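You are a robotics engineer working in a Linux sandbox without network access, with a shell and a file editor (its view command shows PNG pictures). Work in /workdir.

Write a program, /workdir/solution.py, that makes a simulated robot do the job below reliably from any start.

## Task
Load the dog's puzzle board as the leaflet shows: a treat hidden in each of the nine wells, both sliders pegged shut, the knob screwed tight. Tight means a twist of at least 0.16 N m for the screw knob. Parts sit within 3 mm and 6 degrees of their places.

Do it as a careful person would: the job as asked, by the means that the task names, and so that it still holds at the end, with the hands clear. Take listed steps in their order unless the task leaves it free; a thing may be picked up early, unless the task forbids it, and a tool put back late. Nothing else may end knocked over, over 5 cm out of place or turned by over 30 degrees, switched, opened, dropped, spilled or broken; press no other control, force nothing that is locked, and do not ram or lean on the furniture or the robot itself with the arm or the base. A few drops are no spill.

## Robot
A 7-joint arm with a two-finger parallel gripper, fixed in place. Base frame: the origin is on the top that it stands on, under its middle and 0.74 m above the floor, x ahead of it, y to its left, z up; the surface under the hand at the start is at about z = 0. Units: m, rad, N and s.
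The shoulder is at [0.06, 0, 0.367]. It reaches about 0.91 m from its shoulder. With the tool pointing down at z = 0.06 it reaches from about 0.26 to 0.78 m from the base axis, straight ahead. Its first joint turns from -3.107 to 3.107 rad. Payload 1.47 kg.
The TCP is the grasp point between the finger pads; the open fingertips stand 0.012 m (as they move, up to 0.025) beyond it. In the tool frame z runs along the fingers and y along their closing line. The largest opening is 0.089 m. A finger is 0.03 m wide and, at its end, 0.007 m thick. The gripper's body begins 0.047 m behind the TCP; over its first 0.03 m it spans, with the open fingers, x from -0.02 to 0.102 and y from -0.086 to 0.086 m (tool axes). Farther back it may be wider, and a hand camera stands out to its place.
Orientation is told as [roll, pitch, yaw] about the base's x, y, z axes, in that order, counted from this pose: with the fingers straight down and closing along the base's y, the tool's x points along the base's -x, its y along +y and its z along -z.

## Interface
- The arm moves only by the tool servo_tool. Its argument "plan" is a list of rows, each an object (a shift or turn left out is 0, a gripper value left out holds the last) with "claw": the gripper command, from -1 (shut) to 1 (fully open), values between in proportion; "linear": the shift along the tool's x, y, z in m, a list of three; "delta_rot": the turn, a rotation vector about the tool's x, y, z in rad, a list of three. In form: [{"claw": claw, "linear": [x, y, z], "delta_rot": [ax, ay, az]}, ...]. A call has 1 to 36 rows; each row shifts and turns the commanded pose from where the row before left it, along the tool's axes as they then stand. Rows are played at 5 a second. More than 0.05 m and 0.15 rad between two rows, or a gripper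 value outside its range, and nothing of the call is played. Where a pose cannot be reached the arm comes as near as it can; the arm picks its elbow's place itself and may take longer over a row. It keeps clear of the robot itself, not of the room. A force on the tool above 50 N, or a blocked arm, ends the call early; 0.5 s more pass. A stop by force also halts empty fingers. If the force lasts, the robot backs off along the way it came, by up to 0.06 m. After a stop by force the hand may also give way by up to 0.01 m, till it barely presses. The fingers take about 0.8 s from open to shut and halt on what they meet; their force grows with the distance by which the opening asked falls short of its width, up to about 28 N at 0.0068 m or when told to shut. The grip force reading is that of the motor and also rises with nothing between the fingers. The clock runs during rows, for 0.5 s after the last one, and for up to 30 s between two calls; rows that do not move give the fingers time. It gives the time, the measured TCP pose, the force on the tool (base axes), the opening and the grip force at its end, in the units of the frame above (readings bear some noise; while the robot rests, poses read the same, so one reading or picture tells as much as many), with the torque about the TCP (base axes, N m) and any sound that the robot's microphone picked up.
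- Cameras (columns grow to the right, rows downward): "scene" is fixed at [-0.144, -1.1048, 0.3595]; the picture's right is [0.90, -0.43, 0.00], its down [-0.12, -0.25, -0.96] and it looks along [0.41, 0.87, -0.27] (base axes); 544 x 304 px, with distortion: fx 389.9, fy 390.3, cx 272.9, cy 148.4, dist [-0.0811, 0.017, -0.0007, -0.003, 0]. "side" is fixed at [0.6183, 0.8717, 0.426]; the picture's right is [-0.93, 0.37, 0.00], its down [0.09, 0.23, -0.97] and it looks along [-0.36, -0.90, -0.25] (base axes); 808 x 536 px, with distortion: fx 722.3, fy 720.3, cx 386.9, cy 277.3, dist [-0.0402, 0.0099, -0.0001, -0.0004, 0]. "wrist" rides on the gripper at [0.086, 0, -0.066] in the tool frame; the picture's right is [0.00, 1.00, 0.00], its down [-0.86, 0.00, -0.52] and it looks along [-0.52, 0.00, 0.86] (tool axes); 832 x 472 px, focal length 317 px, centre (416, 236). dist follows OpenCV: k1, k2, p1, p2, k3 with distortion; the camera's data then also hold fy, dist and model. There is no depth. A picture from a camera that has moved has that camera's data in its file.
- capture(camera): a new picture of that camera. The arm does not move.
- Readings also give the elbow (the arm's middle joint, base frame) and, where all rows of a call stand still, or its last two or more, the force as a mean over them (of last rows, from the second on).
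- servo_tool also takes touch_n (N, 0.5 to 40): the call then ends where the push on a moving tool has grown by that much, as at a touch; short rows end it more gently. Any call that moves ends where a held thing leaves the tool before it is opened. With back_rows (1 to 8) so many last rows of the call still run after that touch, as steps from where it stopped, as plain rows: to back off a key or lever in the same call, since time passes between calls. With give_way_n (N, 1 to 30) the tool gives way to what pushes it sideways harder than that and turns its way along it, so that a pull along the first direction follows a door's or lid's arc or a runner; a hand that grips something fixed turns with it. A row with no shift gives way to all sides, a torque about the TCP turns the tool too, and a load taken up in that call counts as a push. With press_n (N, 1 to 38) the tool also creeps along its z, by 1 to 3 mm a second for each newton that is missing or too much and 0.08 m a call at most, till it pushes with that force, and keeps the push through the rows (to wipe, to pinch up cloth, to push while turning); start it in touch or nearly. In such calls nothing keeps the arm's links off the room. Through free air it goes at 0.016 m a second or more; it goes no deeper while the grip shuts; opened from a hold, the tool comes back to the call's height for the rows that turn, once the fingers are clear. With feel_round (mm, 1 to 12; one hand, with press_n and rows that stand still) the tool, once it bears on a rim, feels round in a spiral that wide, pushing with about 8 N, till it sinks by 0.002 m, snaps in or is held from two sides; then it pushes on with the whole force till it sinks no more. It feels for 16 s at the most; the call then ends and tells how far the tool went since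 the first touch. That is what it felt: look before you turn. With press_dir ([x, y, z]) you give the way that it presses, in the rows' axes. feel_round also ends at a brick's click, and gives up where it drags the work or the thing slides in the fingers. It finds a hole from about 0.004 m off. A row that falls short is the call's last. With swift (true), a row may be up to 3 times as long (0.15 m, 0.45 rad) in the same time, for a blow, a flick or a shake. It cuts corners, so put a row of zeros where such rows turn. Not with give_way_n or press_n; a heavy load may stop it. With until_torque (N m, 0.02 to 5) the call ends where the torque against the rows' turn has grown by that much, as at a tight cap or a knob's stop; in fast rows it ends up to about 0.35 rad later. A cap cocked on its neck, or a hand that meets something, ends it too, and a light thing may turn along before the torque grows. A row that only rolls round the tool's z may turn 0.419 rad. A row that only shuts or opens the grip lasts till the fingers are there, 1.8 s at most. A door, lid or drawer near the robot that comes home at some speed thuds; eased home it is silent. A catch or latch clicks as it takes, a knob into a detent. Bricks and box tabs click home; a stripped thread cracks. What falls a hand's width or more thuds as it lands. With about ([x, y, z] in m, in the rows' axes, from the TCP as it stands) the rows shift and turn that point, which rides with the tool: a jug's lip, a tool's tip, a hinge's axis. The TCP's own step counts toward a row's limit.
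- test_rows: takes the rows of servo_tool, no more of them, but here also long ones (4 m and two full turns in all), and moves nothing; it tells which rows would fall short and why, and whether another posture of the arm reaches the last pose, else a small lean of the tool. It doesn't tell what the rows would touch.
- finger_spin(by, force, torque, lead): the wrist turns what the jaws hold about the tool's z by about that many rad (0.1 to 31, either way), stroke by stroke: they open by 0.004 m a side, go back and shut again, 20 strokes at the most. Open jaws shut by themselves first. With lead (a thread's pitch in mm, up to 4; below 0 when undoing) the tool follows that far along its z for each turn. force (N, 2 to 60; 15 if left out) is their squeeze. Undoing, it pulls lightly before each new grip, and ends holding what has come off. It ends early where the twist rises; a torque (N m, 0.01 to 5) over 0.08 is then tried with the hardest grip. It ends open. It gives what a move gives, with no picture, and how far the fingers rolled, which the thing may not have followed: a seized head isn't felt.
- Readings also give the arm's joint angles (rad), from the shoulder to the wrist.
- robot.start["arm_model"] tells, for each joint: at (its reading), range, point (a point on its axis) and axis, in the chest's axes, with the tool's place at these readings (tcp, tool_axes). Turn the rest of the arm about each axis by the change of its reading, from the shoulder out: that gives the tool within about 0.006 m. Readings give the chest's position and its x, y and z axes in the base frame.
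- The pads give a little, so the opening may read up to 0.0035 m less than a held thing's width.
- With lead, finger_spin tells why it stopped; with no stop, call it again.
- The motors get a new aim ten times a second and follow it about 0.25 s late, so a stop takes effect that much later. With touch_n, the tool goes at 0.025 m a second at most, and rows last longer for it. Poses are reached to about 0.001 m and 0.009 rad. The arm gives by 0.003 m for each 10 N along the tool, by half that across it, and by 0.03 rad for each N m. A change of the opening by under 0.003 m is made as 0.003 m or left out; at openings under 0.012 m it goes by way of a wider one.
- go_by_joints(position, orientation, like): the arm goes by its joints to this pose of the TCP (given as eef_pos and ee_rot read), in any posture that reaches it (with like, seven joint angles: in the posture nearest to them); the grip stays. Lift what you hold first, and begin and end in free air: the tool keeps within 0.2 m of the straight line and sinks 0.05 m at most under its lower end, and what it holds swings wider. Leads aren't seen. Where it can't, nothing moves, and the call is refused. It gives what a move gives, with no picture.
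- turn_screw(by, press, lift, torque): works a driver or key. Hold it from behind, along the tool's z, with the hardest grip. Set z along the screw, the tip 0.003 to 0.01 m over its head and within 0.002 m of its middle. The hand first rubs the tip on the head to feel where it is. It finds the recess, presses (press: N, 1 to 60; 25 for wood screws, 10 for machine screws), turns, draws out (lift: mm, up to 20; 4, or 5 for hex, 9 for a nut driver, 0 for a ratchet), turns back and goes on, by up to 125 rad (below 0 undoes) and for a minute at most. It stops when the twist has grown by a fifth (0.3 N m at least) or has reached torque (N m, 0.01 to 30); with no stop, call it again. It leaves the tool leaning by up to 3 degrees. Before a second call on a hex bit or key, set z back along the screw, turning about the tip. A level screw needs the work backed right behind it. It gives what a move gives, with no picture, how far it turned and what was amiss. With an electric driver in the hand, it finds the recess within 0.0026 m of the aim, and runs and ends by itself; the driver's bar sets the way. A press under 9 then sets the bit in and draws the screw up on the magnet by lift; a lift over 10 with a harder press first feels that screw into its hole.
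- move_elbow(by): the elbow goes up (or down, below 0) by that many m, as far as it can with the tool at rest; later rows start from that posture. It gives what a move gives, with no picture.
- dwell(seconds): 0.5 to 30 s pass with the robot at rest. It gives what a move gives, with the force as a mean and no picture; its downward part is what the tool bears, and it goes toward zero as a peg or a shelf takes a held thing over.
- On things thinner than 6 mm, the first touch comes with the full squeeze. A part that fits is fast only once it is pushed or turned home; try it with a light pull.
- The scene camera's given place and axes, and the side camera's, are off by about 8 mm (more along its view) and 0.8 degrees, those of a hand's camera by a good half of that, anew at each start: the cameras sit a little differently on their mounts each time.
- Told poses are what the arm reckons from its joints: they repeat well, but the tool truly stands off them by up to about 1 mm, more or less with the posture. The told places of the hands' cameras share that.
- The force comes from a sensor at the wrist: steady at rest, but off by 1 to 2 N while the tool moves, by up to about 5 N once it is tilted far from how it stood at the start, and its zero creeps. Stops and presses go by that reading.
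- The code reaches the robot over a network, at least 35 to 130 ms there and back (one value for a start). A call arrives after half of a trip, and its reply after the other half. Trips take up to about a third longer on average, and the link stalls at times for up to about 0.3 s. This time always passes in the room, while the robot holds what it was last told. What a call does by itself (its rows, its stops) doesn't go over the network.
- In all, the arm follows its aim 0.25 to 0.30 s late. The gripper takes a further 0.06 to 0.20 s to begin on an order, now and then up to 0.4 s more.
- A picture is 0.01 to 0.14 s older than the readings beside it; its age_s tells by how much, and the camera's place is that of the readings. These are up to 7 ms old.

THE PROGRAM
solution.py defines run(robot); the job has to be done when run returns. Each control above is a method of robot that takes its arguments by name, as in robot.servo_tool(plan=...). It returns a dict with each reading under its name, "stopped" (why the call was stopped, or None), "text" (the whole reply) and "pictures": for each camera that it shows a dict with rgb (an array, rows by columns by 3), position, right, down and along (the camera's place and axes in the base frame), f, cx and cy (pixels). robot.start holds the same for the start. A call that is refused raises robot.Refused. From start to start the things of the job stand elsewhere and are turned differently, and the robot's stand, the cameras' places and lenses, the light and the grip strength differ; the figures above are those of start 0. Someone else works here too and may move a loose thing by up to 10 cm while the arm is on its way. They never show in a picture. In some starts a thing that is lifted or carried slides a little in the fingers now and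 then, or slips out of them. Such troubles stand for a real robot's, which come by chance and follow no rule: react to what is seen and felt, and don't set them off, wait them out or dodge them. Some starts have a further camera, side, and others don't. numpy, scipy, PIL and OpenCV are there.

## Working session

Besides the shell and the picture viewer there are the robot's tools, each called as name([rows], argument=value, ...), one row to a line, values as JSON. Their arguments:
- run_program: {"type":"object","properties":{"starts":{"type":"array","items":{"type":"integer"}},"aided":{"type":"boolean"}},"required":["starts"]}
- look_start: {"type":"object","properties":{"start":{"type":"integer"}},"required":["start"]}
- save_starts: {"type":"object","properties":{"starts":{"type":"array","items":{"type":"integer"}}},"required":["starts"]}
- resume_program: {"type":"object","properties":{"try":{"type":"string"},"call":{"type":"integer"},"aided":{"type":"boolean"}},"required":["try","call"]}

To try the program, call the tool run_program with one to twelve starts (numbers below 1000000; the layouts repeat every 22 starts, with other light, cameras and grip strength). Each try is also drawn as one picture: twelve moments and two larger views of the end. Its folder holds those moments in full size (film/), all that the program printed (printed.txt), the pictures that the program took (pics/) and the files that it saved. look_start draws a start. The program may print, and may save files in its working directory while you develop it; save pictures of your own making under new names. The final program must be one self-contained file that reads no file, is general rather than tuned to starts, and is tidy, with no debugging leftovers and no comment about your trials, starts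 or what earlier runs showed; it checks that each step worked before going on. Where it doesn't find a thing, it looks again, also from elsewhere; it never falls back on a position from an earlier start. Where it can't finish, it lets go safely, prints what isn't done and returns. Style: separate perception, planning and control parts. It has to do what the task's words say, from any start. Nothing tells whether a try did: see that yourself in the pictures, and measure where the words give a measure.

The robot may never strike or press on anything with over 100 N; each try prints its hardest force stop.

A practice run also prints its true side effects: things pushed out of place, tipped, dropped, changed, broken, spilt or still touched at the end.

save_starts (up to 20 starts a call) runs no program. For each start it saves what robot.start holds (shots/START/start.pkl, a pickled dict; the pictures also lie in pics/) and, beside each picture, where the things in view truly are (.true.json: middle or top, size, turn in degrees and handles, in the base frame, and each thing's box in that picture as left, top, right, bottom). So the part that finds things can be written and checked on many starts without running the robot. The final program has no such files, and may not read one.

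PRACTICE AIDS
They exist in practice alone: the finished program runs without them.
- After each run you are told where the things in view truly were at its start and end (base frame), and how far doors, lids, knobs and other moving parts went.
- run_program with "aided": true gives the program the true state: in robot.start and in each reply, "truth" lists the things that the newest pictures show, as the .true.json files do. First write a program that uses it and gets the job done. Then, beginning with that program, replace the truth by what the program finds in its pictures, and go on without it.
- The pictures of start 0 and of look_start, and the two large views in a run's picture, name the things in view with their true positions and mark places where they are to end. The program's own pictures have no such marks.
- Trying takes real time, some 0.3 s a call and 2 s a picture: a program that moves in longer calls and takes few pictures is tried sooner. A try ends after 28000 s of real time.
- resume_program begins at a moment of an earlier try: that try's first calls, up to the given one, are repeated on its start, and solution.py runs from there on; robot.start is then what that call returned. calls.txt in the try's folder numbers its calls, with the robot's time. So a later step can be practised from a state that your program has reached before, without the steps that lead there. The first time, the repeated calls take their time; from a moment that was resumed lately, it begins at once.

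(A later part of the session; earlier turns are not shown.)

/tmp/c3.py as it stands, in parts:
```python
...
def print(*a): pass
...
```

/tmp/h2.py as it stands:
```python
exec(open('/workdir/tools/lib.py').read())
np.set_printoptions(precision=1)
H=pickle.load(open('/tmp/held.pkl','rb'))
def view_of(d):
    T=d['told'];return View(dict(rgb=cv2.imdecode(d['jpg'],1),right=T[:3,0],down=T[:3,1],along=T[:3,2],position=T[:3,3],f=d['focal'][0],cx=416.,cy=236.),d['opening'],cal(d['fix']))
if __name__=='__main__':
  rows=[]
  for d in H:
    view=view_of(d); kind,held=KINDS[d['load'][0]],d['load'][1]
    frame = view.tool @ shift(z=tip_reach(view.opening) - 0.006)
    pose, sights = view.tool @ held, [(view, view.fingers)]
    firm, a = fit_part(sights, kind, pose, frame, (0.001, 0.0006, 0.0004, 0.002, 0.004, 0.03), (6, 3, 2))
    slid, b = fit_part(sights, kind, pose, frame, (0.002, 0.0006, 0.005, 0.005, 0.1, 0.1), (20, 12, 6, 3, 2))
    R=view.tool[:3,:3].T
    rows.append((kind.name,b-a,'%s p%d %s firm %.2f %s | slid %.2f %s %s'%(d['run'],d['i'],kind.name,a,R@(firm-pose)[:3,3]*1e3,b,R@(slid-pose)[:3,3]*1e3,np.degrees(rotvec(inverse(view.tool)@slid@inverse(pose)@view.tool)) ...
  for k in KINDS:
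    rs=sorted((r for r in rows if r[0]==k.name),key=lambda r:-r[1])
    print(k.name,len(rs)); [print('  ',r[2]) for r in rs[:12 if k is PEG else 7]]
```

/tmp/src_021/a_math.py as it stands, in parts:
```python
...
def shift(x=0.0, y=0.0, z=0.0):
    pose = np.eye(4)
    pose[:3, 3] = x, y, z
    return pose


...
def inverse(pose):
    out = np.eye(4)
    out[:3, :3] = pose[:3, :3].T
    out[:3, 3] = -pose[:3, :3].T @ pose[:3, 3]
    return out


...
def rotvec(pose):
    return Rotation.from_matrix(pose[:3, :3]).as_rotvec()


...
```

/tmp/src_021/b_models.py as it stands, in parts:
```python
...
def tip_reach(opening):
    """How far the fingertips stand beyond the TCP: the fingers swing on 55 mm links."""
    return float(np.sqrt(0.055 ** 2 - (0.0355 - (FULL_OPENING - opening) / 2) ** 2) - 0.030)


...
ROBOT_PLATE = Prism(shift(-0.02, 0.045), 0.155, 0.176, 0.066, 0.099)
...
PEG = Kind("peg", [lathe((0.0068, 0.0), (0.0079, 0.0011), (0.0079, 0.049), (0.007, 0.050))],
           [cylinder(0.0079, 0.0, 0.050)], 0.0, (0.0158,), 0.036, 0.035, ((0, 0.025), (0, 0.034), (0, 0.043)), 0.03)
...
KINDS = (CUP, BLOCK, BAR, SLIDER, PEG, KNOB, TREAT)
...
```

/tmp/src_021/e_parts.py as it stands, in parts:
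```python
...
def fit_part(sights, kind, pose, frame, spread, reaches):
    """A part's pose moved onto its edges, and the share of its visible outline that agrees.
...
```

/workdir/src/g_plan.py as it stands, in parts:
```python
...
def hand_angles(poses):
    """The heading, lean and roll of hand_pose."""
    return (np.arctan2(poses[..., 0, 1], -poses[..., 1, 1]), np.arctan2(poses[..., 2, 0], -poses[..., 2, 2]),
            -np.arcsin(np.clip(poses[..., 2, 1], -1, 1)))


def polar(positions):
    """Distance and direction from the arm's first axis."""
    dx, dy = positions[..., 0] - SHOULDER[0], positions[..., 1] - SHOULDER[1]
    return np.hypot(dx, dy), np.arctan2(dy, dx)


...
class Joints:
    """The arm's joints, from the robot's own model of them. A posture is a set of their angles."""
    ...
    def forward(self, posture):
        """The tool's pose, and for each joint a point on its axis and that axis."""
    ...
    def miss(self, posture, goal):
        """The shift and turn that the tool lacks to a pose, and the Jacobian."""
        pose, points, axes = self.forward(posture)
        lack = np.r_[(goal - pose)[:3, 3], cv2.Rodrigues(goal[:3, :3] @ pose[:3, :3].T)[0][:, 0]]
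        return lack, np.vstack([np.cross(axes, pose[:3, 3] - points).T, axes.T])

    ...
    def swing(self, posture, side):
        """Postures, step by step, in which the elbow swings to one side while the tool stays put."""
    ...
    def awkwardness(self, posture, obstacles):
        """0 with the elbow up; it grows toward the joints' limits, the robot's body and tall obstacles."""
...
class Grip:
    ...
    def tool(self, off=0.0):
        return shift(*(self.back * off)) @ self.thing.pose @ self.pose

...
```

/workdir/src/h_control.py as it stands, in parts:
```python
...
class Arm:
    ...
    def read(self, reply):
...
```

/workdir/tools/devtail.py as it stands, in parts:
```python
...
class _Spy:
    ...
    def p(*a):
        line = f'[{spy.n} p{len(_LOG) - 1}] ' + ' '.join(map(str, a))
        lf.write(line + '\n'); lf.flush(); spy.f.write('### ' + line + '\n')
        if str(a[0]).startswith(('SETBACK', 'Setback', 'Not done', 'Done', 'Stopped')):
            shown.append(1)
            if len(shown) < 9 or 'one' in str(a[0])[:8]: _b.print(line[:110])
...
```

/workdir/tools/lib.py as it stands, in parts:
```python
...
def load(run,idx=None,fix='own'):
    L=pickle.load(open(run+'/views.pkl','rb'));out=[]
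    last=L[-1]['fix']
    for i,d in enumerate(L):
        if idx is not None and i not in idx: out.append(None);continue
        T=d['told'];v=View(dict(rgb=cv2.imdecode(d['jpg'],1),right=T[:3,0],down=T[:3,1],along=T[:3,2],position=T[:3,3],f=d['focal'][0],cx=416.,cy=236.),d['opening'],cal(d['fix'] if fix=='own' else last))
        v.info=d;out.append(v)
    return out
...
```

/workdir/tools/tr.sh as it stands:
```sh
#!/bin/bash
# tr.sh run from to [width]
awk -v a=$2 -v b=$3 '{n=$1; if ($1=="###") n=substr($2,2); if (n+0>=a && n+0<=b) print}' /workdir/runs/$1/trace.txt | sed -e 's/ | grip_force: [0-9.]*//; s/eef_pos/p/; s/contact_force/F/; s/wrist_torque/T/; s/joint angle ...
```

```bash
cd /workdir && cat > /tmp/h4.py <<'E'
exec(open('/tmp/h2.py').read().split("if __name__")[0])
rows=[]
for d in H:
    view=view_of(d); kind,held=KINDS[d['load'][0]],d['load'][1]
    pose=view.tool@held; mid=shift(z=kind.height/2)
    R=view.tool[:3,:3].T
    frame = view.tool @ shift(z=tip_reach(view.opening) - 0.006)
    sights=[(view,view.fingers)]
    fits=[fit_part(sights, kind, pose, frame, (0.001, 0.0006, 0.0004, 0.002, 0.004, 0.03), (6, 3, 2)),
          fit_part(sights, kind, pose, frame, (0.0005, 0.0006, 0.004, 0.002, 0.004, 0.03), (14, 8, 5, 3, 2)),
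          fit_part(sights, kind, pose, frame, (0.002, 0.0006, 0.005, 0.005, 0.1, 0.1), (20, 12, 6, 3, 2))]
    rows.append(dict(name=f"{d['run']} p{d['i']} {kind.name}",lean=hand_angles(view.tool)[1],fits=[(a,R@((p@mid)[:3,3]-(pose@mid)[:3,3])*1e3,np.degrees(rotvec(inverse(view.tool)@p@inverse(pose)@view.tool))[1]) for p,a in fits]))
pickle.dump(rows,open('/tmp/h4.pkl','wb'))
for k in KINDS:
    rs=sorted([r for r in rows if r['name'].endswith(k.name)],key=lambda r:r['fits'][0][0]-max(r['fits'][1][0],r['fits'][2][0]))
    print(k.name,len(rs))
    for r in rs[:22 if k is PEG else 6]: print('  ',r['name'],'lean %.2f'%r['lean'],' | '.join('%.2f %s %d'%f for f in r['fits']))
E
python3 /tmp/h4.py 2>&1 | sed 's/array//g'
```

```text
cup 39
   124 p64 cup lean 0.00 0.30 [ 2.3 -0.4  0. ] 0 | 0.22 [ 0.3 -1.3  6.3] 0 | 0.97 [ 4.7 -0.   0. ] 13
   130 p70 cup lean -0.15 0.12 [-0.8  0.  -0.1] 0 | 0.12 [ 0.2 -0.1 -0.7] 0 | 0.78 [-6.1 -0.2  0.9] -15
   130 p69 cup lean -0.15 0.54 [ 1.8 -0.2  0.4] 0 | 0.93 [-0.2 -0.1  5.6] 0 | 0.95 [ 0.2 -0.2  5.4] -2
   124 p68 cup lean -0.00 0.79 [-0.2  0.1  0.1] 0 | 0.95 [-0.7  0.1  1.6] 0 | 0.98 [-0.3  0.1  1.2] -1
   130 p63 cup lean -0.15 0.86 [-0.  -0.3  0.2] 0 | 0.92 [-0.4 -0.3  1.3] 0 | 1.00 [-0.  -0.3  1.2] -2
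   124 p73 cup lean -0.00 0.84 [0.6 0.2 0.1] 0 | 0.92 [-0.   0.3  1.9] 0 | 0.97 [0.5 0.2 1.2] -1
block 24
   123 p59 block lean -0.30 0.88 [-0.5 -0.   0. ] 0 | 0.88 [-0.4  0.  -0.1] 0 | 0.99 [ 0.2  0.2 -0.9] 1
   131 p61 block lean -0.15 0.87 [-0.3 -0.2 -0.1] 0 | 0.90 [-0.1 -0.1 -0.3] 0 | 0.96 [ 0.7  0.2 -1.1] 2
   120 p57 block lean -0.30 0.91 [-0.1  0.1 -0.1] 0 | 0.92 [ 0.   0.  -0.2] 0 | 0.99 [ 0.8 -0.1 -1.2] 2
   124 p58 block lean -0.00 0.92 [ 0.2 -0.2  0.1] 0 | 0.93 [ 0.1 -0.2  0.1] 0 | 1.00 [ 0.8  0.1 -0.8] 3
   130 p60 block lean -0.45 0.92 [-0.1  0.  -0.3] 0 | 0.91 [ 0.1 -0.1 -0.5] 0 | 0.99 [ 0.7 -0.2 -1.3] 1
   114 p59 block lean -0.30 0.92 [-0.4 -0.2 -0. ] 0 | 0.99 [-0.2 -0.  -0.2] 0 | 0.99 [ 0.5  0.1 -1. ] 1
bar 13
   123 p52 bar lean -0.30 0.68 [1.1 0.1 0.9] 0 | 0.93 [0.5 0.2 2.5] 0 | 0.90 [0.8 0.1 2.2] 0
   114 p49 bar lean -0.30 0.93 [0.1 0.  0.2] 0 | 0.94 [-0.   0.   0.4] 0 | 0.97 [-0.3  0.   0.6] 0
   130 p49 bar lean -0.31 0.91 [-1.  -0.3 -0.6] 0 | 0.92 [-0.6 -0.3 -1.5] 0 | 0.95 [-0.9 -0.3 -1.1] 0
   120 p50 bar lean -0.30 0.90 [-0.  -0.1  0.1] 0 | 0.91 [-0.1 -0.1  0.2] 0 | 0.93 [-0.1 -0.1  0.3] 0
   118 p57 bar lean -0.16 0.94 [ 0.3 -0.   0.1] 0 | 0.94 [ 0.2 -0.   0.2] 0 | 0.96 [ 0.2 -0.   0.2] 0
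   129 p49 bar lean -0.15 0.95 [-0.1  0.2  0.1] 0 | 0.96 [-0.1  0.2  0.1] 0 | 0.97 [-0.1  0.2  0.2] 0
slider 27
   124 p40 slider lean 0.15 0.68 [ 0.5 -0.4 -0.1] 0 | 0.80 [-0.5 -1.  -3.3] 0 | 0.87 [-0.6 -1.  -2.7] -1
   118 p48 slider lean 0.01 0.92 [-0.3  0.   0.4] 0 | 0.95 [-0.6  0.1  0.9] 0 | 0.95 [-0.6  0.   0.9] -1
   123 p43 slider lean -0.15 0.93 [-0.1  0.2  0.4] 0 | 0.91 [-0.3  0.2  0.8] 0 | 0.96 [-0.5  0.2  1.2] 2
   112 p45 slider lean -0.00 0.96 [-0.3 -0.   0.3] 0 | 0.99 [-0.5 -0.   0.7] 0 | 0.96 [-0.6  0.1  0.8] -1
   110 p41 slider lean 0.00 0.98 [ 0.5 -0.1  0.5] 0 | 1.00 [-0.  -0.2  1.4] 0 | 0.99 [ 0.1 -0.2  1.1] -1
   117 p46 slider lean 0.00 0.60 [ 0.1 -0.1  1. ] 0 | 0.62 [-0.4 -0.1  1.8] 0 | 0.60 [-0.8 -0.1  2.2] 0
peg 34
   117 p51 peg lean 0.30 0.24 [ 1.  -0.1  0.1] 0 | 0.47 [ 0.1 -0.1 -2.7] 0 | 1.00 [ 2.3 -0.2 -2. ] 7
   117 p76 peg lean -0.00 0.29 [0.3 0.3 0.1] 0 | 0.33 [-0.1  0.5  0.4] 0 | 0.98 [-3.9  0.1 -0. ] -12
   117 p58 peg lean 0.00 0.56 [-1.5 -0.1 -0.2] 0 | 0.49 [-0.3 -0.  -1.3] 0 | 0.98 [-2.1 -0.2 -1.9] -7
   117 p50 peg lean 0.30 0.58 [ 0.3 -0.  -0.1] 0 | 0.56 [ 0.2 -0.   0. ] 0 | 0.93 [ 3.8 -0.4 -0.9] 6
   117 p49 peg lean 0.30 0.64 [ 0.9 -0.   0.4] 0 | 0.89 [-0.4  0.1  2.5] 0 | 0.95 [0.2 0.2 1.7] -1
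   117 p75 peg lean 0.00 0.75 [ 1.9 -0.1  0.1] 0 | 0.98 [ 0.1 -0.1  3.5] 0 | 0.98 [ 1.6 -0.1  1.8] -1
   117 p64 peg lean 0.61 0.88 [-0.5 -0.1 -0.1] 0 | 0.91 [-0.1 -0.2 -0.6] 0 | 0.94 [-0.4  0.1  0.1] 0
   112 p49 peg lean -0.15 0.84 [-0.3 -0.5  0.2] 0 | 0.87 [-0.3 -0.4  0.3] 0 | 0.89 [-0.8 -0.4  0.8] 0
   123 p49 peg lean -0.15 0.90 [-0.4 -0.6  0.3] 0 | 0.93 [-0.6 -0.6  0.7] 0 | 0.95 [-1.  -0.4  1.2] 0
   112 p52 peg lean 0.00 0.84 [ 0.3 -0.5  0.1] 0 | 0.84 [ 0.  -0.4  0.4] 0 | 0.88 [-0.5 -0.5  1. ] 0
   120 p44 peg lean -0.15 0.96 [0.1 0.1 0.1] 0 | 0.96 [-0.   0.1  0.2] 0 | 1.00 [-0.4  0.   0.7] 0
   110 p44 peg lean -0.15 0.90 [-0.6 -0.6  0.3] 0 | 0.93 [-0.6 -0.6  0.5] 0 | 0.92 [-0.3 -0.5  0.2] -1
   124 p46 peg lean 0.60 0.94 [-0.2 -0.1 -0. ] 0 | 0.97 [-0.1 -0.1 -0.1] 0 | 0.94 [-0.2 -0.1 -0. ] 0
   129 p46 peg lean -0.00 0.91 [-0.4 -0.1  0.2] 0 | 0.93 [-0.4 -0.1  0.3] 0 | 0.64 [-1.5 -0.3  3.7] -2
   110 p47 peg lean 0.00 0.80 [ 0.3 -0.4  0.4] 0 | 0.81 [-0.3 -0.3  1. ] 0 | 0.82 [-0.6 -0.2  1.3] 0
   120 p47 peg lean -0.15 0.93 [-0.2 -0.2  0.3] 0 | 0.94 [-0.4 -0.2  0.6] 0 | 0.90 [-0.5 -0.2  0.7] 0
   130 p43 peg lean -0.15 0.91 [-0.1  0.3  0.2] 0 | 0.93 [-0.4  0.3  0.8] 0 | 0.93 [-0.7  0.2  1.2] 0
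   114 p46 peg lean -0.15 0.97 [-0.1 -0.2  0.2] 0 | 0.97 [-0.2 -0.2  0.3] 0 | 0.98 [-0.8 -0.1  1. ] 0
   130 p46 peg lean -0.15 0.95 [ 0.  -0.1  0.3] 0 | 0.96 [-0.3 -0.1  0.7] 0 | 0.96 [-0.6 -0.1  1. ] 0
   111 p44 peg lean -0.15 0.97 [-0.3 -0.   0.3] 0 | 0.97 [-0.5 -0.   0.5] 0 | 0.98 [-0.5 -0.   0.5] 0
   131 p45 peg lean -0.15 0.77 [-0.5  0.1  0. ] 0 | 0.71 [-0.3  0.1 -0.1] 0 | 0.79 [-0.1  0.1 -0.3] 0
   114 p43 peg lean -0.15 0.86 [-0.2  0.5  0.1] 0 | 0.86 [-0.3  0.5  0.3] 0 | 0.88 [-0.4  0.3  0.5] 0
knob 17
   117 p87 knob lean -0.00 0.46 [ 1.1 -0.1  0.5] 0 | 0.92 [-0.8 -0.2  2. ] 0 | 0.53 [ 2.3 -0.2  0.3] -6
   117 p85 knob lean 0.26 0.78 [-0.6 -0.2  0.8] 0 | 0.98 [-1.1 -0.2  1.7] 0 | 1.00 [-1.6 -0.2  2. ] 2
   120 p53 knob lean -0.00 0.93 [-0.4  0.1  0.4] 0 | 0.93 [-0.6  0.   0.7] 0 | 0.98 [-0.5  0.   0.6] 1
   117 p88 knob lean 0.11 0.52 [-0.2 -0.1  0.1] 0 | 0.52 [-0.2 -0.1  0.1] 0 | 0.53 [-0.6 -0.1  0.4] 0
   123 p55 knob lean 0.00 0.98 [-0.4  0.3  0.5] 0 | 1.00 [-0.6  0.3  0.8] 0 | 0.98 [-0.8  0.3  1. ] 0
   118 p60 knob lean 0.00 0.98 [-0.4 -0.1  0.6] 0 | 0.98 [-0.7 -0.1  0.8] 0 | 0.98 [-1.  -0.1  1.1] 0
treat 109
   117 p14 treat lean 0.00 0.40 [ 1.  -0.   0.4] 0 | 0.88 [-0.4  0.   2.3] 0 | 0.92 [-1.2 -0.   3.1] -2
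   110 p13 treat lean -0.30 0.50 [-0.3  0.   0.1] 0 | 0.50 [-0.3  0.   0.1] 0 | 0.96 [-2.   0.   1.5] 5
   110 p35 treat lean -0.30 0.54 [0.  0.  0.2] 0 | 0.56 [-0.3 -0.1  1.2] 0 | 0.96 [-1.7 -0.   2.3] 5
   131 p28 treat lean -0.29 0.58 [-0.5  0.   0.2] 0 | 0.50 [-0.4  0.   0.2] 0 | 0.92 [-1.1 -0.   0.4] 5
   110 p16 treat lean -0.30 0.72 [-0.  -0.2  0.3] 0 | 0.67 [-0.3  0.   0.9] 0 | 1.00 [-1.9  0.   2.4] 3
   131 p19 treat lean -0.15 0.69 [ 0.1 -0.2  0.3] 0 | 0.77 [-0.4 -0.2  0.8] 0 | 0.88 [-2. -0.  2.] 0
```

```bash
cd /workdir && for r in runs/021_*; do echo $r $(grep -h "seat bar" $r/log.txt | sed 's/.*seat bar//' | head -4 | tr -s ' '); done; grep -h -E "seat (block|cup|peg|knob)" runs/021_*/log.txt | sed 's/.*seat //' | tr -d '[]' | awk '$2<0.78{print}' | sort | head -60
```

```text
runs/021_start110 [ 0.89 1. 1. -0.01] [-0.475 -0.252] [ 0.92 0.82 0.96 -0.13] [-0.345 -0.175]
runs/021_start111 [0.87 1. 1. 0.15] [0.41 0.699] [0.94 0.82 1. 0.08] [0.619 0.812]
runs/021_start112 [0.91 1. 1. 0.14] [-0.821 -0.457] [0.93 0.81 1. 0.03] [-0.676 -0.469]
runs/021_start114 [ 0.92 1. 1. -0.37] [0.468 0.596] [ 1. 0.85 1. -0.27] [0.353 0.594]
runs/021_start117 [0.9 1. 0.99 0.38] [-0.479 -0.249] [0.9 0.82 1. 0.29] [-0.253 -0.168]
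runs/021_start118 [0.89 1. 1. 0.13] [0.453 0.689] [0.98 0.83 1. 0.09] [0.446 0.591]
runs/021_start120 [0.89 1. 0.99 0.14] [-0.64 0.189] [0.99 0.84 1. 0.01] [-0.577 0.14 ]
runs/021_start123 [0.91 1. 1. 0.02] [-0.711 -0.822] [ 0.97 0.84 1. -0.04] [-0.695 -0.861]
runs/021_start124 [0.9 1. 1. 0.42] [ 0.613 -0.613] [0.93 0.82 0.88 0.32] [ 0.575 -0.497]
runs/021_start129 [0.89 1. 1. 0.17] [ 0.331 -0.018] [0.99 0.82 1. 0.11] [ 0.459 -0.036]
runs/021_start130 [ 0.89 1. 1. -0.07] [-0.344 0.667] [ 0. 0.84 0.43 -0. ] [0. 0.] [ 0. 0.81 0.33 -0. ] [0. 0.] [ 0. 0.77 0.44 -0. ] [0. 0.]
runs/021_start131 [ 0.83 1. 0.99 -0.34] [0.485 0.234] [ 0.99 0.82 1. -0.36] [0.813 0.153]
block  0.    0.78  0.   -0.   0. 0.
block  0.  1.  0. -0. 0. 0.
block  0.42  1.    0.97 -0.76  2.162 -2.948
block  0.43  1.    0.97 -0.78  2.153 -2.971
block  0.51  1.    0.78 -0.77  0.367 -4.725
block  0.54  1.    0.76 -1.26 -0.43  -0.564
block  0.58  1.    0.76 -1.16 -0.366 -0.334
block 0.   0.36 0.   0.   0. 0.
block 0. 1. 0. 0. 0. 0.
block 0.21 1.   0.64 7.02 2.02  0.467
block 0.71 1.   0.98 0.03 -0.52   0.357
cup 0.   0.28 0.   0.   0. 0.
cup 0.   0.49 0.   0.   0. 0.
cup 0.   0.59 0.   0.   0. 0.
cup 0.74 1.   0.97 0.27  0.028 -0.458
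knob 0.35 1.   0.76 0.19 -2.428  3.348
peg  0.    0.23  0.   -0.   0. 0.
peg  0.    0.54  0.   -0.   0. 0.
peg  0.  0.  0. -0. 0. 0.
peg  0.69  1.    0.91 -0.06 0.282 0.2  
peg  0.73  1.    0.9  -0.52  0.236 -0.401
peg 0. 0. 0. 0. 0. 0.
peg 0.72 1.   0.75 0.5   0.251 -0.371
peg 0.75 1.   1.   0.69 0.237 0.063
```

```bash
cd /workdir && grep -E "aim|tighten|thread|Setback|fill" runs/021_start118/log.txt | cut -c1-130 | tail -42; grep stroke runs/021_start118/log.txt | cut -c1-220 | tail -8
```

```text
[104 p18] fill ('treat under the bar', 0.036)
[118 p20]   aim [ 0.237 -0.168  0.   ] -89.09 swivel 0.09 [-0.738, 0.166, -0.108, 2.676, -0.007, 0.599, -0.072]
[124 p21] fill ('treat under a block', -0.045)
[142 p23]   aim [ 0.237 -0.168  0.   ] -89.07 swivel 0.09 [-0.667, -0.089, -0.195, 3.023, -0.089, 0.504, 0.0]
[147 p24] fill ('treat under a block', 0.045)
[165 p26]   aim [ 0.237 -0.168  0.   ] -89.06 swivel 0.07 [-0.84, 0.099, -0.236, 2.775, 0.017, 0.565, -0.066]
[172 p27] fill ('treat under a cup', -0.064)
[186 p28] Setback: the jaws didn't close on the treat.
[186 p28] fill ('treat under a cup', -0.064)
[201 p30]   aim [ 0.237 -0.168 -0.   ] -89.08 swivel -0.11 [-0.136, 0.159, -0.271, 2.686, 0.124, 0.607, -0.005]
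[206 p31] fill ('treat under a cup', 0.0)
[221 p33]   aim [ 0.237 -0.168 -0.   ] -89.03 swivel 0.09 [-0.473, 0.215, -0.112, 2.587, 0.005, 0.637, -0.082]
[226 p34] fill ('treat under a cup', 0.064)
[243 p36]   aim [ 0.237 -0.168 -0.   ] -89.05 swivel -0.01 [-0.461, 0.234, -0.274, 2.583, 0.15, 0.487, -0.101]
[248 p37] fill ('slider', -0.126)
[256 p38] Setback: the slider slipped out of the fingers.
[256 p38] fill ('slider', -0.126)
[270 p42] fill ('slider', -0.126)
[284 p44]   aim [ 0.237 -0.168 -0.   ] -89.05 swivel 0.03 [0.353, -0.431, -0.991, 3.152, -0.838, 0.555, 0.464]
[301 p46] fill ('slider', 0.126)
[313 p48]   aim [ 0.242 -0.167  0.   ] -90.85 swivel 1.07 [-0.909, 0.129, -0.159, 2.747, 0.094, 0.262, -1.143]
[321 p49] fill ('peg', -0.126)
[334 p51]   aim [ 0.243 -0.167 -0.   ] -90.85 swivel -0.31 [-0.187, -0.335, -0.091, 3.108, 0.019, 0.51, 0.251]
[339 p52] fill ('peg', 0.126)
[351 p54]   aim [ 0.242 -0.168 -0.001] -90.84 swivel 0.76 [-0.99, 0.075, -0.037, 2.712, 0.012, 0.351, -0.766]
[357 p55] fill ('bar', 0.0)
[371 p57]   aim [ 0.243 -0.167 -0.   ] -90.8 swivel -0.82 [-0.546, -0.091, -0.271, 2.934, 0.208, 0.415, 0.579]
[378 p58] fill ('knob', 0.0)
[388 p60]   aim [ 0.242 -0.167  0.   ] -90.91 swivel 0.73 [-0.637, -0.15, -0.138, 3.035, -0.063, 0.258, -0.698]
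[392 p60]   thread [-0.3 -0.4 -0.3] [0. 0. 0.] stopped in row 5: the force on the tool changed by as much as was aske
[395 p60] tighten
[399 p61]   aim [ 0.243 -0.168 -0.   ] -90.86 swivel 0.74 [-0.651, -0.157, -0.134, 3.035, -0.105, 0.264, -0.665]
[649 p62] fill ('block', -0.045)
[659 p64]   aim [ 0.24  -0.166  0.   ] -93.35 swivel 0.71 [-0.63, -0.145, -0.049, 3.068, -0.372, 0.496, -0.267]
[666 p65] fill ('block', 0.045)
[677 p67]   aim [ 0.24  -0.165  0.   ] -93.3 swivel -0.54 [-0.963, -0.038, -0.145, 2.951, 0.187, 0.363, 0.34]
[684 p68] fill ('cup', -0.064)
[695 p70]   aim [ 0.24  -0.166 -0.   ] -93.27 swivel 0.07 [-0.564, -0.014, 0.171, 2.81, -0.012, 0.496, -0.059]
[703 p71] fill ('cup', 0.0)
[713 p73]   aim [ 0.24  -0.166 -0.   ] -93.26 swivel 0.02 [-0.358, -0.016, -0.25, 2.855, -0.024, 0.302, 0.002]
[719 p74] fill ('cup', 0.064)
[730 p76]   aim [ 0.24  -0.165 -0.   ] -93.27 swivel -0.08 [-0.567, 0.077, -0.19, 2.731, 0.054, 0.335, 0.038]
[601 p61]   stroke [ 0.172  1.628 -0.143] [-0.528  0.128 -0.443] 1.019 [1.3 1.2 0.2] [0.02, -0.04, -0.02] [-0.271, 0.016, -0.468, 3.025, 0.058, 0.105, 0.237] stopped in row 21: the force on the tool changed b
[607 p61]   stroke [-0.028  1.528 -0.243] [-0.428  0.428 -0.643] 0.798 [-1.7  1.6  3.3] [0.05, 0.09, -0.03] [-0.284, 0.017, -0.454, 3.023, 0.042, 0.108, 0.033] stopped in row 17: the force on the tool changed b
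[613 p61]   stroke [-0.628  1.428  0.057] [-0.528  1.128 -0.043] 0.317 [0.2 1.  0.4] [-0.02, -0.03, 0.01] [-0.316, 0.012, -0.422, 3.021, 0.047, 0.117, -0.454] stopped in row 8: the force on the tool changed by
[619 p61]   stroke [-0.228  1.628 -0.243] [-0.628  0.528 -0.243] 0.874 [-1.3  0.6  3.1] [0.04, -0.01, -0.03] [-0.29, 0.016, -0.449, 3.023, 0.056, 0.11, 0.094] stopped in row 18: the force on the tool changed b
[627 p61]   stroke [-0.728  1.828  0.057] [-0.428  0.228 -0.543] 0.759 [0.5 0.2 0.3] [0.0, 0.02, -0.1] [-0.302, 0.016, -0.424, 3.023, 0.11, 0.106, -0.058] stopped in row 16: the torque grew by the amount a
[633 p61]   stroke [-0.528  1.728  0.157] [-0.528  1.528 -0.143] 0.15 [-1.1  3.2  2.2] [0.01, 0.08, 0.08] [-0.33, 0.012, -0.4, 3.028, 0.084, 0.103, -0.649] None
[639 p61]   stroke [-0.228  1.528  0.557] [-0.628  1.428 -0.143] 0.278 [2.1 2.6 0. ] [0.03, -0.12, -0.22] [-0.325, 0.01, -0.415, 3.026, 0.047, 0.108, -0.494] stopped in row 7: the torque grew by the amount as
[645 p61]   stroke [-0.028  1.428 -0.043] [-0.228  1.428 -0.043] 0.017 [ 0.8 -0.1  0.1] [-0.03, -0.03, 0.04] [-0.335, 0.012, -0.4, 3.025, 0.058, 0.11, -0.766] stopped in row 3: the torque grew by the amount as
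```

```bash
cd /workdir && grep stroke runs/021_start118/log.txt | cut -c10-200 | sed 's/stopped in row/row/; s/the force on the tool.*/F/; s/the torque grew.*/T/' | head -34; bash tools/tr.sh 021_start118 402 425 260
```

```text
   stroke [0.272 0.028 0.457] [0.772 0.228 0.057] 1.574 [1.9 1.1 1.2] [-0.04, 0.12, 0.02] [-0.487, 0.014, -0.243, 3.026, 0.086, 0.099, 0.768] None
   stroke [0.372 0.228 0.957] [0.672 0.528 0.657] 1.565 [ 5.5  1.8 -0.4] [-0.07, -0.08, 0.01] [-0.461, 0.01, -0.281, 3.026, 0.035, 0.101, 0.808] None
   stroke [ 0.072 -0.072  0.057] [ 0.072  0.328 -0.043] 1.564 [1.3 3.3 2.1] [-0.04, -0.02, 0.0] [-0.44, 0.014, -0.288, 3.023, 0.106, 0.11, 0.747] None
   stroke [-0.228 -0.172  0.657] [-0.028  0.028  0.357] 1.568 [-1.7 -0.3  5.7] [-0.05, 0.22, 0.03] [-0.435, 0.01, -0.311, 3.026, 0.037, 0.106, 0.808] None
   stroke [ 0.072 -0.072 -0.443] [-0.028 -0.072 -0.743] 1.571 [1.1 0.7 0.7] [-0.07, -0.03, 0.01] [-0.37, 0.021, -0.365, 3.025, 0.068, 0.096, 0.787] None
   stroke [-0.328 -0.172 -0.943] [ 0.072  0.328 -1.043] 1.569 [-0.8  0.5  4.2] [-0.04, 0.11, 0.02] [-0.319, 0.021, -0.408, 3.025, 0.075, 0.096, 0.778] None
   stroke [-0.228 -0.172  0.357] [-0.228 -0.172  0.357] 0.118 [-1.5 -0.6  3.6] [-0.08, 0.1, 0.01] [-0.4, 0.01, -0.34, 3.023, 0.065, 0.108, -0.674] row 4: F
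   stroke [ 0.072 -0.172  0.257] [-0.428 -0.372 -0.043] 1.574 [-3.6  1.  10.6] [-0.06, 0.26, 0.03] [-0.328, 0.014, -0.414, 3.025, 0.045, 0.103, 0.799] None
   stroke [ 0.072  0.128 -0.143] [-0.428 -0.372 -0.443] 1.575 [-1.  -3.6  0.2] [-0.1, -0.01, 0.01] [-0.314, 0.017, -0.424, 3.025, 0.054, 0.101, 0.796] None
   stroke [0.472 0.328 0.057] [-0.028  0.228 -0.143] 0.634 [-0.2  2.7  3.1] [-0.1, -0.03, -0.01] [-0.377, 0.014, -0.363, 3.025, 0.049, 0.103, -0.143] row 14: F
   stroke [-0.028  0.628 -0.143] [-0.328 -0.172 -0.543] 1.574 [-5.3  0.8  8.5] [-0.05, 0.08, 0.04] [-0.321, 0.017, -0.415, 3.021, 0.063, 0.11, 0.784] None
   stroke [0.172 0.328 0.257] [-0.528 -0.172 -0.843] 1.571 [-5.9 -2.1  9. ] [-0.07, 0.18, 0.02] [-0.333, 0.017, -0.403, 3.025, 0.061, 0.099, 0.787] None
   stroke [ 0.072  0.728 -0.043] [-0.128  0.328 -0.143] 0.273 [1.7 0.9 0.7] [-0.03, 0.03, -0.02] [-0.372, 0.016, -0.354, 3.023, 0.106, 0.106, -0.546] row 7: F
   stroke [-0.028  0.628  0.257] [-0.628  0.028 -0.443] 1.566 [-6.8 -1.1 10.7] [-0.07, 0.24, 0.04] [-0.309, 0.017, -0.426, 3.021, 0.066, 0.108, 0.778] None
   stroke [ 0.372  0.628 -0.343] [-0.428  0.028 -0.843] 1.152 [-1.5  0.2  3.3] [-0.01, 0.12, -0.03] [-0.328, 0.019, -0.4, 3.026, 0.091, 0.093, 0.346] row 24: F
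   stroke [ 0.472  0.928 -0.043] [-1.128 -0.272 -0.543] 1.574 [-0.1 -1.3 -3. ] [-0.05, -0.05, 0.01] [-0.305, 0.017, -0.435, 3.023, 0.058, 0.106, 0.791] None
   stroke [ 0.672  1.028 -0.143] [-1.328  0.228 -0.243] 1.211 [-1.2  1.1  0.9] [-0.04, -0.01, -0.01] [-0.33, 0.014, -0.414, 3.025, 0.044, 0.106, 0.44] row 25: F
   stroke [-0.628  1.528 -0.543] [-0.628  1.328 -0.643] 0.143 [-1.9  0.6  4.3] [-0.04, 0.14, 0.03] [-0.377, 0.016, -0.349, 3.021, 0.106, 0.113, -0.674] row 5: F
   stroke [-0.428  1.528 -0.143] [-1.528 -0.372 -0.743] 1.403 [-1.3  1.   2.6] [0.03, 0.11, 0.0] [-0.312, 0.019, -0.429, 3.021, 0.047, 0.11, 0.63] row 29: F
   stroke [0.172 1.728 0.257] [-0.428  0.628  0.057] 0.449 [-1.4  0.8  4.5] [-0.02, 0.17, 0.0] [-0.36, 0.012, -0.38, 3.025, 0.047, 0.108, -0.328] row 10: F
   stroke [-0.228  1.528  0.057] [-1.328 -0.372 -0.343] 1.1 [-2.   1.   3.8] [0.01, 0.14, -0.02] [-0.305, 0.016, -0.449, 3.021, -0.007, 0.112, 0.361] row 23: F
   stroke [-0.228  1.328 -0.543] [-2.028  0.228 -0.843] 0.787 [-0.7  0.3  0.3] [-0.05, -0.03, 0.01] [-0.325, 0.016, -0.414, 3.023, 0.073, 0.113, -0.007] row 17: the force on the to
   stroke [-1.228  1.828 -0.543] [-2.428 -0.372 -1.843] 1.575 [-7.4  1.4  2.7] [-0.05, 0.06, 0.02] [-0.269, 0.024, -0.466, 3.018, 0.086, 0.119, 0.761] None
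   stroke [-1.928  2.928 -1.143] [-1.428  0.728 -1.643] 1.573 [-2.   0.9 -5.4] [-0.07, -0.08, -0.02] [-0.232, 0.023, -0.496, 3.026, 0.079, 0.098, 0.782] None
   stroke [ 0.472  1.528 -0.843] [ 0.372  1.428 -0.843] 0.033 [0.8 0.7 0.5] [-0.02, -0.09, 0.0] [-0.314, 0.019, -0.408, 3.019, 0.101, 0.113, -0.773] row 3: F
   stroke [0.072 1.528 0.057] [-0.228  1.028 -0.043] 0.327 [-1.4  0.   2.1] [-0.02, 0.06, 0.02] [-0.3, 0.014, -0.424, 3.023, 0.108, 0.11, -0.499] row 8: F
   stroke [-0.828  1.628 -0.243] [-1.028  0.928 -0.543] 0.89 [-0.1  2.8  0.5] [-0.02, 0.01, -0.01] [-0.265, 0.014, -0.469, 3.025, 0.068, 0.108, 0.099] row 19: F
   stroke [-0.828  1.528 -0.643] [-1.028  0.128 -1.543] 1.282 [-4.   1.4  4. ] [-0.07, 0.21, 0.04] [-0.215, 0.026, -0.506, 3.021, 0.106, 0.103, 0.457] row 26: F
   stroke [-0.128  1.728 -0.143] [-0.928  0.328 -0.443] 1.08 [0.1 1.9 0.5] [0.0, -0.02, -0.01] [-0.255, 0.016, -0.482, 3.023, 0.056, 0.11, 0.298] row 22: F
   stroke [ 0.172  1.628 -0.143] [-0.528  0.128 -0.443] 1.019 [1.3 1.2 0.2] [0.02, -0.04, -0.02] [-0.271, 0.016, -0.468, 3.025, 0.058, 0.105, 0.237] row 21: F
   stroke [-0.028  1.528 -0.243] [-0.428  0.428 -0.643] 0.798 [-1.7  1.6  3.3] [0.05, 0.09, -0.03] [-0.284, 0.017, -0.454, 3.023, 0.042, 0.108, 0.033] row 17: F
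   stroke [-0.628  1.428  0.057] [-0.528  1.128 -0.043] 0.317 [0.2 1.  0.4] [-0.02, -0.03, 0.01] [-0.316, 0.012, -0.422, 3.021, 0.047, 0.117, -0.454] row 8: F
   stroke [-0.228  1.628 -0.243] [-0.628  0.528 -0.243] 0.874 [-1.3  0.6  3.1] [0.04, -0.01, -0.03] [-0.29, 0.016, -0.449, 3.023, 0.056, 0.11, 0.094] row 18: F
   stroke [-0.728  1.828  0.057] [-0.428  0.228 -0.543] 0.759 [0.5 0.2 0.3] [0.0, 0.02, -0.1] [-0.302, 0.016, -0.424, 3.023, 0.11, 0.106, -0.058] row 16: T
402 {'plan': 8,'touch_n': 6} -> p: [0.2383,-0.1678,0.0794] | r: [-0.007,-0.002,3.129] | F: [0.5,0.4,0.5] | T: [-0.04,0.06,0.0] | o: 0.0436 | J: [-0.593,0.017,-0.148,3.019,0.052,0.11,-0.784]
403 {'plan': 1} -> p: [0.2384,-0.1679,0.0803] | r: [0.004,0.0,3.123] | F: [0.4,0.3,0.6] | T: [-0.03,0.05,0.0] | o: 0.0436 | J: [-0.595,0.01,-0.159,3.026,-0.01,0.103,-0.726]
404 {'plan': 1} -> p: [0.2386,-0.1679,0.0804] | r: [0.003,0.0,3.131] | F: [0.5,0.5,0.8] | T: [-0.07,0.07,0.0] | o: 0.0436 | J: [-0.595,0.01,-0.159,3.026,-0.007,0.103,-0.737]
405 {'plan': 1,'claw': -1.0} -> p: [0.2386,-0.168,0.0804] | r: [0.003,0.0,3.131] | F: [-1.0,-0.3,1.7] | T: [-0.09,0.07,0.0] | o: 0.0292 | J: [-0.595,0.01,-0.159,3.026,-0.005,0.103,-0.738]
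406 {'plan': 30,'touch_n': 15,'until_torque': 0.22} -> p: [0.2391,-0.1678,0.08] | r: [-0.007,-0.002,1.557] | F: [1.9,1.1,1.2] | T: [-0.04,0.12,0.02] | o: 0.0292 | J: [-0.487,0.014,-0.243,3.026,0.086,0.099,0.768]
### [406 p61]   stroke [0.272 0.028 0.457] [0.772 0.228 0.057] 1.574 [1.9 1.1 1.2] [-0.04,0.12,0.02] [-0.487,0.014,-0.243,3.026,0.086,0.099,0.768] None
407 {'plan': 1,'claw': -0.02} -> p: [0.2392,-0.1678,0.0799] | r: [-0.005,-0.002,1.555] | F: [0.5,0.7,0.8] | T: [-0.09,0.06,0.0] | o: 0.0432 | J: [-0.487,0.014,-0.246,3.025,0.075,0.099,0.778]
408 {'plan': 15} -> p: [0.2374,-0.1685,0.0794] | r: [0.003,0.001,3.126] | F: [0.1,0.7,0.5] | T: [-0.1,0.01,0.0] | o: 0.0432 | J: [-0.548,0.016,-0.204,3.028,0.019,0.096,-0.756]
409 {'plan': 1} -> p: [0.239,-0.1678,0.0803] | r: [-0.004,0.002,3.131] | F: [0.2,0.9,1.1] | T: [-0.12,-0.01,-0.01] | o: 0.0432 | J: [-0.546,0.012,-0.194,3.023,0.051,0.11,-0.778]
410 {'plan': 1} -> p: [0.2374,-0.1682,0.0791] | r: [0.003,-0.005,3.124] | F: [0.4,0.5,0.1] | T: [-0.06,0.04,0.01] | o: 0.0432 | J: [-0.545,0.017,-0.215,3.023,-0.024,0.103,-0.717]
411 {'plan': 1} -> p: [0.2386,-0.1674,0.0809] | r: [0.002,0.003,3.124] | F: [0.3,0.8,0.7] | T: [-0.11,0.04,0.0] | o: 0.0432 | J: [-0.543,0.009,-0.202,3.028,0.026,0.103,-0.756]
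412 {'plan': 1,'claw': -1.0} -> p: [0.2387,-0.1678,0.0809] | r: [0.002,0.003,3.124] | F: [0.2,-0.6,0.4] | T: [-0.08,0.0,0.02] | o: 0.0292 | J: [-0.543,0.009,-0.202,3.026,0.033,0.103,-0.761]
413 {'plan': 30,'touch_n': 15,'until_torque': 0.22} -> p: [0.239,-0.1675,0.0806] | r: [-0.004,0.001,1.559] | F: [5.5,1.8,-0.4] | T: [-0.07,-0.08,0.01] | o: 0.0292 | J: [-0.461,0.01,-0.281,3.026,0.035,0.101,0.808]
### [413 p61]   stroke [0.372 0.228 0.957] [0.672 0.528 0.657] 1.565 [ 5.5  1.8 -0.4] [-0.07,-0.08,0.01] [-0.461,0.01,-0.281,3.026,0.035,0.101,0.808] None
414 {'plan': 1,'claw': -0.02} -> p: [0.239,-0.1675,0.0805] | r: [-0.006,0.002,1.555] | F: [0.3,0.5,0.6] | T: [-0.07,0.04,0.0] | o: 0.0432 | J: [-0.461,0.01,-0.278,3.028,0.049,0.098,0.799]
415 {'plan': 15} -> p: [0.2381,-0.1683,0.0799] | r: [0.002,-0.003,3.128] | F: [0.2,0.6,0.5] | T: [-0.07,0.01,0.01] | o: 0.0432 | J: [-0.518,0.014,-0.236,3.023,0.002,0.105,-0.74]
416 {'plan': 1} -> p: [0.2381,-0.1683,0.0799] | r: [0.002,-0.003,3.124] | F: [0.3,0.6,0.5] | T: [-0.08,0.03,0.01] | o: 0.0432 | J: [-0.517,0.014,-0.236,3.023,0.002,0.105,-0.738]
417 {'plan': 1,'claw': -1.0} -> p: [0.2384,-0.1681,0.08] | r: [-0.007,-0.003,3.124] | F: [1.7,3.0,0.7] | T: [-0.08,-0.04,0.02] | o: 0.0292 | J: [-0.517,0.014,-0.225,3.018,0.051,0.117,-0.777]
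418 {'plan': 30,'touch_n': 15,'until_torque': 0.22} -> p: [0.2384,-0.1677,0.0799] | r: [-0.004,-0.009,1.56] | F: [1.3,3.3,2.1] | T: [-0.04,-0.02,0.0] | o: 0.0292 | J: [-0.44,0.014,-0.288,3.023,0.106,0.11,0.747]
### [418 p61]   stroke [ 0.072 -0.072  0.057] [ 0.072  0.328 -0.043] 1.564 [1.3 3.3 2.1] [-0.04,-0.02,0.0] [-0.44,0.014,-0.288,3.023,0.106,0.11,0.747] None
419 {'plan': 1,'claw': -0.02} -> p: [0.2385,-0.1678,0.0799] | r: [-0.002,-0.007,1.56] | F: [0.0,0.9,0.9] | T: [-0.13,-0.01,0.01] | o: 0.0432 | J: [-0.44,0.014,-0.291,3.021,0.091,0.11,0.759]
420 {'plan': 15} -> p: [0.2379,-0.1685,0.0796] | r: [0.004,0.0,3.121] | F: [0.2,0.5,0.8] | T: [-0.06,0.02,0.0] | o: 0.0432 | J: [-0.51,0.016,-0.243,3.025,0.012,0.099,-0.744]
421 {'plan': 1} -> p: [0.2377,-0.1675,0.0796] | r: [0.003,0.0,3.129] | F: [0.3,0.2,0.7] | T: [-0.02,0.03,0.0] | o: 0.0432 | J: [-0.508,0.014,-0.241,3.028,0.009,0.099,-0.747]
422 {'plan': 1} -> p: [0.2393,-0.1685,0.0797] | r: [-0.005,-0.002,3.129] | F: [0.1,0.5,0.9] | T: [-0.06,0.0,0.01] | o: 0.0432 | J: [-0.51,0.017,-0.229,3.018,0.066,0.113,-0.791]
423 {'plan': 1} -> p: [0.2376,-0.1676,0.0804] | r: [0.003,0.0,3.121] | F: [0.1,0.7,0.7] | T: [-0.1,0.0,0.0] | o: 0.0432 | J: [-0.508,0.007,-0.246,3.028,-0.005,0.105,-0.728]
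424 {'plan': 1,'claw': -1.0} -> p: [0.2381,-0.1682,0.0806] | r: [0.003,0.0,3.121] | F: [2.3,-1.9,0.7] | T: [-0.05,-0.06,0.01] | o: 0.0292 | J: [-0.51,0.007,-0.246,3.028,-0.003,0.105,-0.731]
425 {'plan': 30,'touch_n': 15,'until_torque': 0.22} -> p: [0.2383,-0.168,0.0803] | r: [-0.002,0.0,1.553] | F: [-1.7,-0.3,5.7] | T: [-0.05,0.22,0.03] | o: 0.0292 | J: [-0.435,0.01,-0.311,3.026,0.037,0.106,0.808]
### [425 p61]   stroke [-0.228 -0.172  0.657] [-0.028  0.028  0.357] 1.568 [-1.7 -0.3  5.7] [-0.05,0.22,0.03] [-0.435,0.01,-0.311,3.026,0.037,0.106,0.808] None
```

```bash
cd /workdir && cat /tmp/k2.py | head -30; cat > /tmp/k4.py <<'E'
exec(open('/workdir/tools/lib.py').read())
np.set_printoptions(precision=2)
st=pickle.load(open('/workdir/shots/0/start.pkl','rb')) if __import__('os').path.exists('/workdir/shots/0/start.pkl') else None
J=Joints(st)
def sig(q):
    jac=J.miss(q,J.forward(q)[0])[1].copy(); jac[3:]*=0.3
    return np.linalg.svd(jac)[1][-1]
import re
for r in sorted(glob.glob('/workdir/runs/021_*')):
    S=[l for l in open(r+'/log.txt') if ' stroke ' in l]
    if not S: continue
    q=np.array(eval(re.findall(r'\[[^\[\]]*\]',S[2])[-1]))
    print(r[-3:],len(S),'F stops',sum('the force' in l for l in S),q,'sig %.4f'%sig(q),'radius %.3f'%polar(J.forward(q)[0][:3,3])[0])
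q=np.array([-0.595,0.01,-0.159,3.026,-0.005,0.103,-0.738])
for side in (1,-1):
    for k,p in enumerate(J.swing(q,side)):
        if k%2==0: print(side,p,'%.4f'%sig(p),'%.2f'%J.awkwardness(p,[ROBOT_PLATE]))
E
python3 /tmp/k4.py
```

```text
exec(open('/workdir/tools/lib.py').read())
np.set_printoptions(precision=2)
J=Joints(pickle.load(open('/workdir/shots/0/start.pkl','rb')))
def pose_of(p,r):
    T=shift(*p);T[:3,:3]=Rotation.from_euler('xyz',r).as_matrix()@np.diag([-1.,1,-1]);return T
for r,n,q,g,o in (('021_start117',847,[-0.7,0.429,0.023,2.197,0.337,0.354,-0.862],([0.1381,-0.1858,0.0613],[0,0.786,-0.307]),0.05),
   ('021_start124',298,[-0.3875,1.3625,0.029,0.874,0.895,0.217,-1.095],([0.3037,-0.4593,0.0979],[-0.003,0.791,-0.024]),0.03),
   ('021_start130',333,[-0.956,0.443,-0.154,2.32,0.168,0.394,-0.251],([0.243,0.0695,0.1078],[0,0,-2.07]),0.03)):
    S=pickle.load(open(f'/workdir/runs/{r}/states.pkl','rb'))[n]; s=scene_of(S); ob=s.obstacles(); q=np.array(q); del S
    print(r)
    for way in itertools.islice(routes(J.forward(q)[0],pose_of(*g),hand_balls(o),ob),0,12,2):
        t=time.time(); c=J.rehearse(q,way,ob); t=time.time()-t
        raw=list(J.track(q,way))
        print(len(way),'rehearsed %.2f (%.2fs)'%(c,t),'raw %.1f'%max(J.awkwardness(p,ob) for p in raw),raw[-1])
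    way=next(routes(J.forward(q)[0],pose_of(*g),hand_balls(o),ob)); p=q
    while way:
        sw=J.best_swing(p,way[:3],ob); p0=[p,*sw][-1]; p,l,c=J.leg(p0,way,ob); way=way[l:]; print('   swing',len(sw),p0,'leg',l,p,round(c,2))
    print('   end',[p,*J.best_swing(p,(),ob)][-1])
110 25 F stops 0 [-0.41  0.12 -0.47  2.88  0.32  0.17  0.44] sig 0.0300 radius 0.286
111 24 F stops 0 [ 0.53  0.04 -0.23  2.99  0.11  0.11  0.69] sig 0.0241 radius 0.256
112 24 F stops 0 [-0.38  0.18 -0.49  2.77  0.42  0.22  0.37] sig 0.0425 radius 0.317
114 25 F stops 1 [-0.38 -0.04  0.08  3.1   0.02  0.09  0.65] sig 0.0220 radius 0.221
117 24 F stops 0 [-0.34  0.43 -0.43  2.39  0.46  0.39  0.48] sig 0.0885 radius 0.426
118 37 F stops 19 [-0.44  0.01 -0.29  3.02  0.11  0.11  0.75] sig 0.0205 radius 0.244
120 25 F stops 1 [-0.13 -0.02 -0.04  3.07  0.04  0.09  0.7 ] sig 0.0201 radius 0.232
123 24 F stops 0 [-0.4  -0.05  0.06  3.11  0.04  0.08  0.81] sig 0.0201 radius 0.220
124 24 F stops 0 [-0.5   0.4  -0.21  2.38  0.23  0.38  0.7 ] sig 0.0931 radius 0.430
129 25 F stops 0 [ 0.1   0.14 -0.56  2.86  0.43  0.18  0.5 ] sig 0.0296 radius 0.289
130 43 F stops 25 [ 0.74 -0.1  -0.65  3.15 -0.72  0.1  -0.26] sig 0.0289 radius 0.195
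131 24 F stops 0 [ 0.85  0.1  -0.43  2.91  0.31  0.15  0.45] sig 0.0274 radius 0.279
1 [-0.7   0.01 -0.05  3.03 -0.01  0.1  -0.73] 0.0243 0.00
1 [-0.92  0.01  0.15  3.03 -0.03  0.1  -0.72] 0.0230 0.06
1 [-1.13  0.01  0.36  3.03 -0.06  0.1  -0.7 ] 0.0187 0.36
1 [-1.35  0.01  0.57  3.03 -0.08  0.1  -0.69] 0.0141 3.32
1 [-1.56  0.01  0.77  3.02 -0.12  0.1  -0.66] 0.0101 9.67
1 [-1.78  0.02  0.97  3.02 -0.18  0.11 -0.62] 0.0067 19.00
1 [-1.97  0.03  1.13  3.02 -0.3   0.11 -0.54] 0.0048 28.88
1 [-2.1   0.06  1.19  3.01 -0.5   0.12 -0.4 ] 0.0064 33.45
1 [-2.19  0.11  1.21  2.98 -0.73  0.16 -0.24] 0.0106 35.05
1 [-2.27  0.18  1.25  2.96 -0.95  0.21 -0.09] 0.0173 37.55
1 [-2.37  0.29  1.29  2.93 -1.14  0.31  0.05] 0.0278 32.93
1 [-2.45  0.44  1.34  2.9  -1.3   0.45  0.15] 0.0430 28.09
1 [-2.52  0.63  1.38  2.89 -1.42  0.62  0.21] 0.0610 25.35
1 [-2.57  0.83  1.4   2.88 -1.51  0.81  0.23] 0.0794 24.21
1 [-2.62  1.04  1.41  2.88 -1.58  1.01  0.24] 0.0957 24.12
-1 [-0.49  0.01 -0.26  3.03  0.01  0.1  -0.74] 0.0215 0.03
-1 [-0.27  0.01 -0.47  3.03  0.03  0.1  -0.76] 0.0169 0.14
-1 [-0.06  0.01 -0.68  3.03  0.06  0.1  -0.78] 0.0124 0.33
-1 [ 0.16  0.02 -0.88  3.03  0.1   0.1  -0.81] 0.0085 0.61
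-1 [ 0.37  0.02 -1.06  3.02  0.18  0.11 -0.86] 0.0055 0.93
-1 [ 0.54  0.04 -1.18  3.02  0.34  0.11 -0.97] 0.0050 1.17
-1 [ 0.63  0.08 -1.21  3.    0.57  0.13 -1.13] 0.0078 1.23
-1 [ 0.71  0.13 -1.22  2.98  0.8   0.17 -1.29] 0.0127 1.26
-1 [ 0.8   0.21 -1.26  2.95  1.01  0.24 -1.44] 0.0204 1.34
-1 [ 0.89  0.33 -1.31  2.92  1.2   0.34 -1.57] 0.0323 1.46
-1 [ 0.97  0.5  -1.35  2.9   1.34  0.5  -1.65] 0.0486 1.57
-1 [ 1.03  0.69 -1.38  2.89  1.45  0.68 -1.7 ] 0.0670 1.65
-1 [ 1.08  0.9  -1.4   2.88  1.53  0.88 -1.72] 0.0850 1.69
-1 [ 1.12  1.1  -1.4   2.88  1.6   1.08 -1.72] 0.1000 1.70
-1 [ 1.16  1.31 -1.4   2.89  1.67  1.28 -1.71] 0.1050 1.70
```

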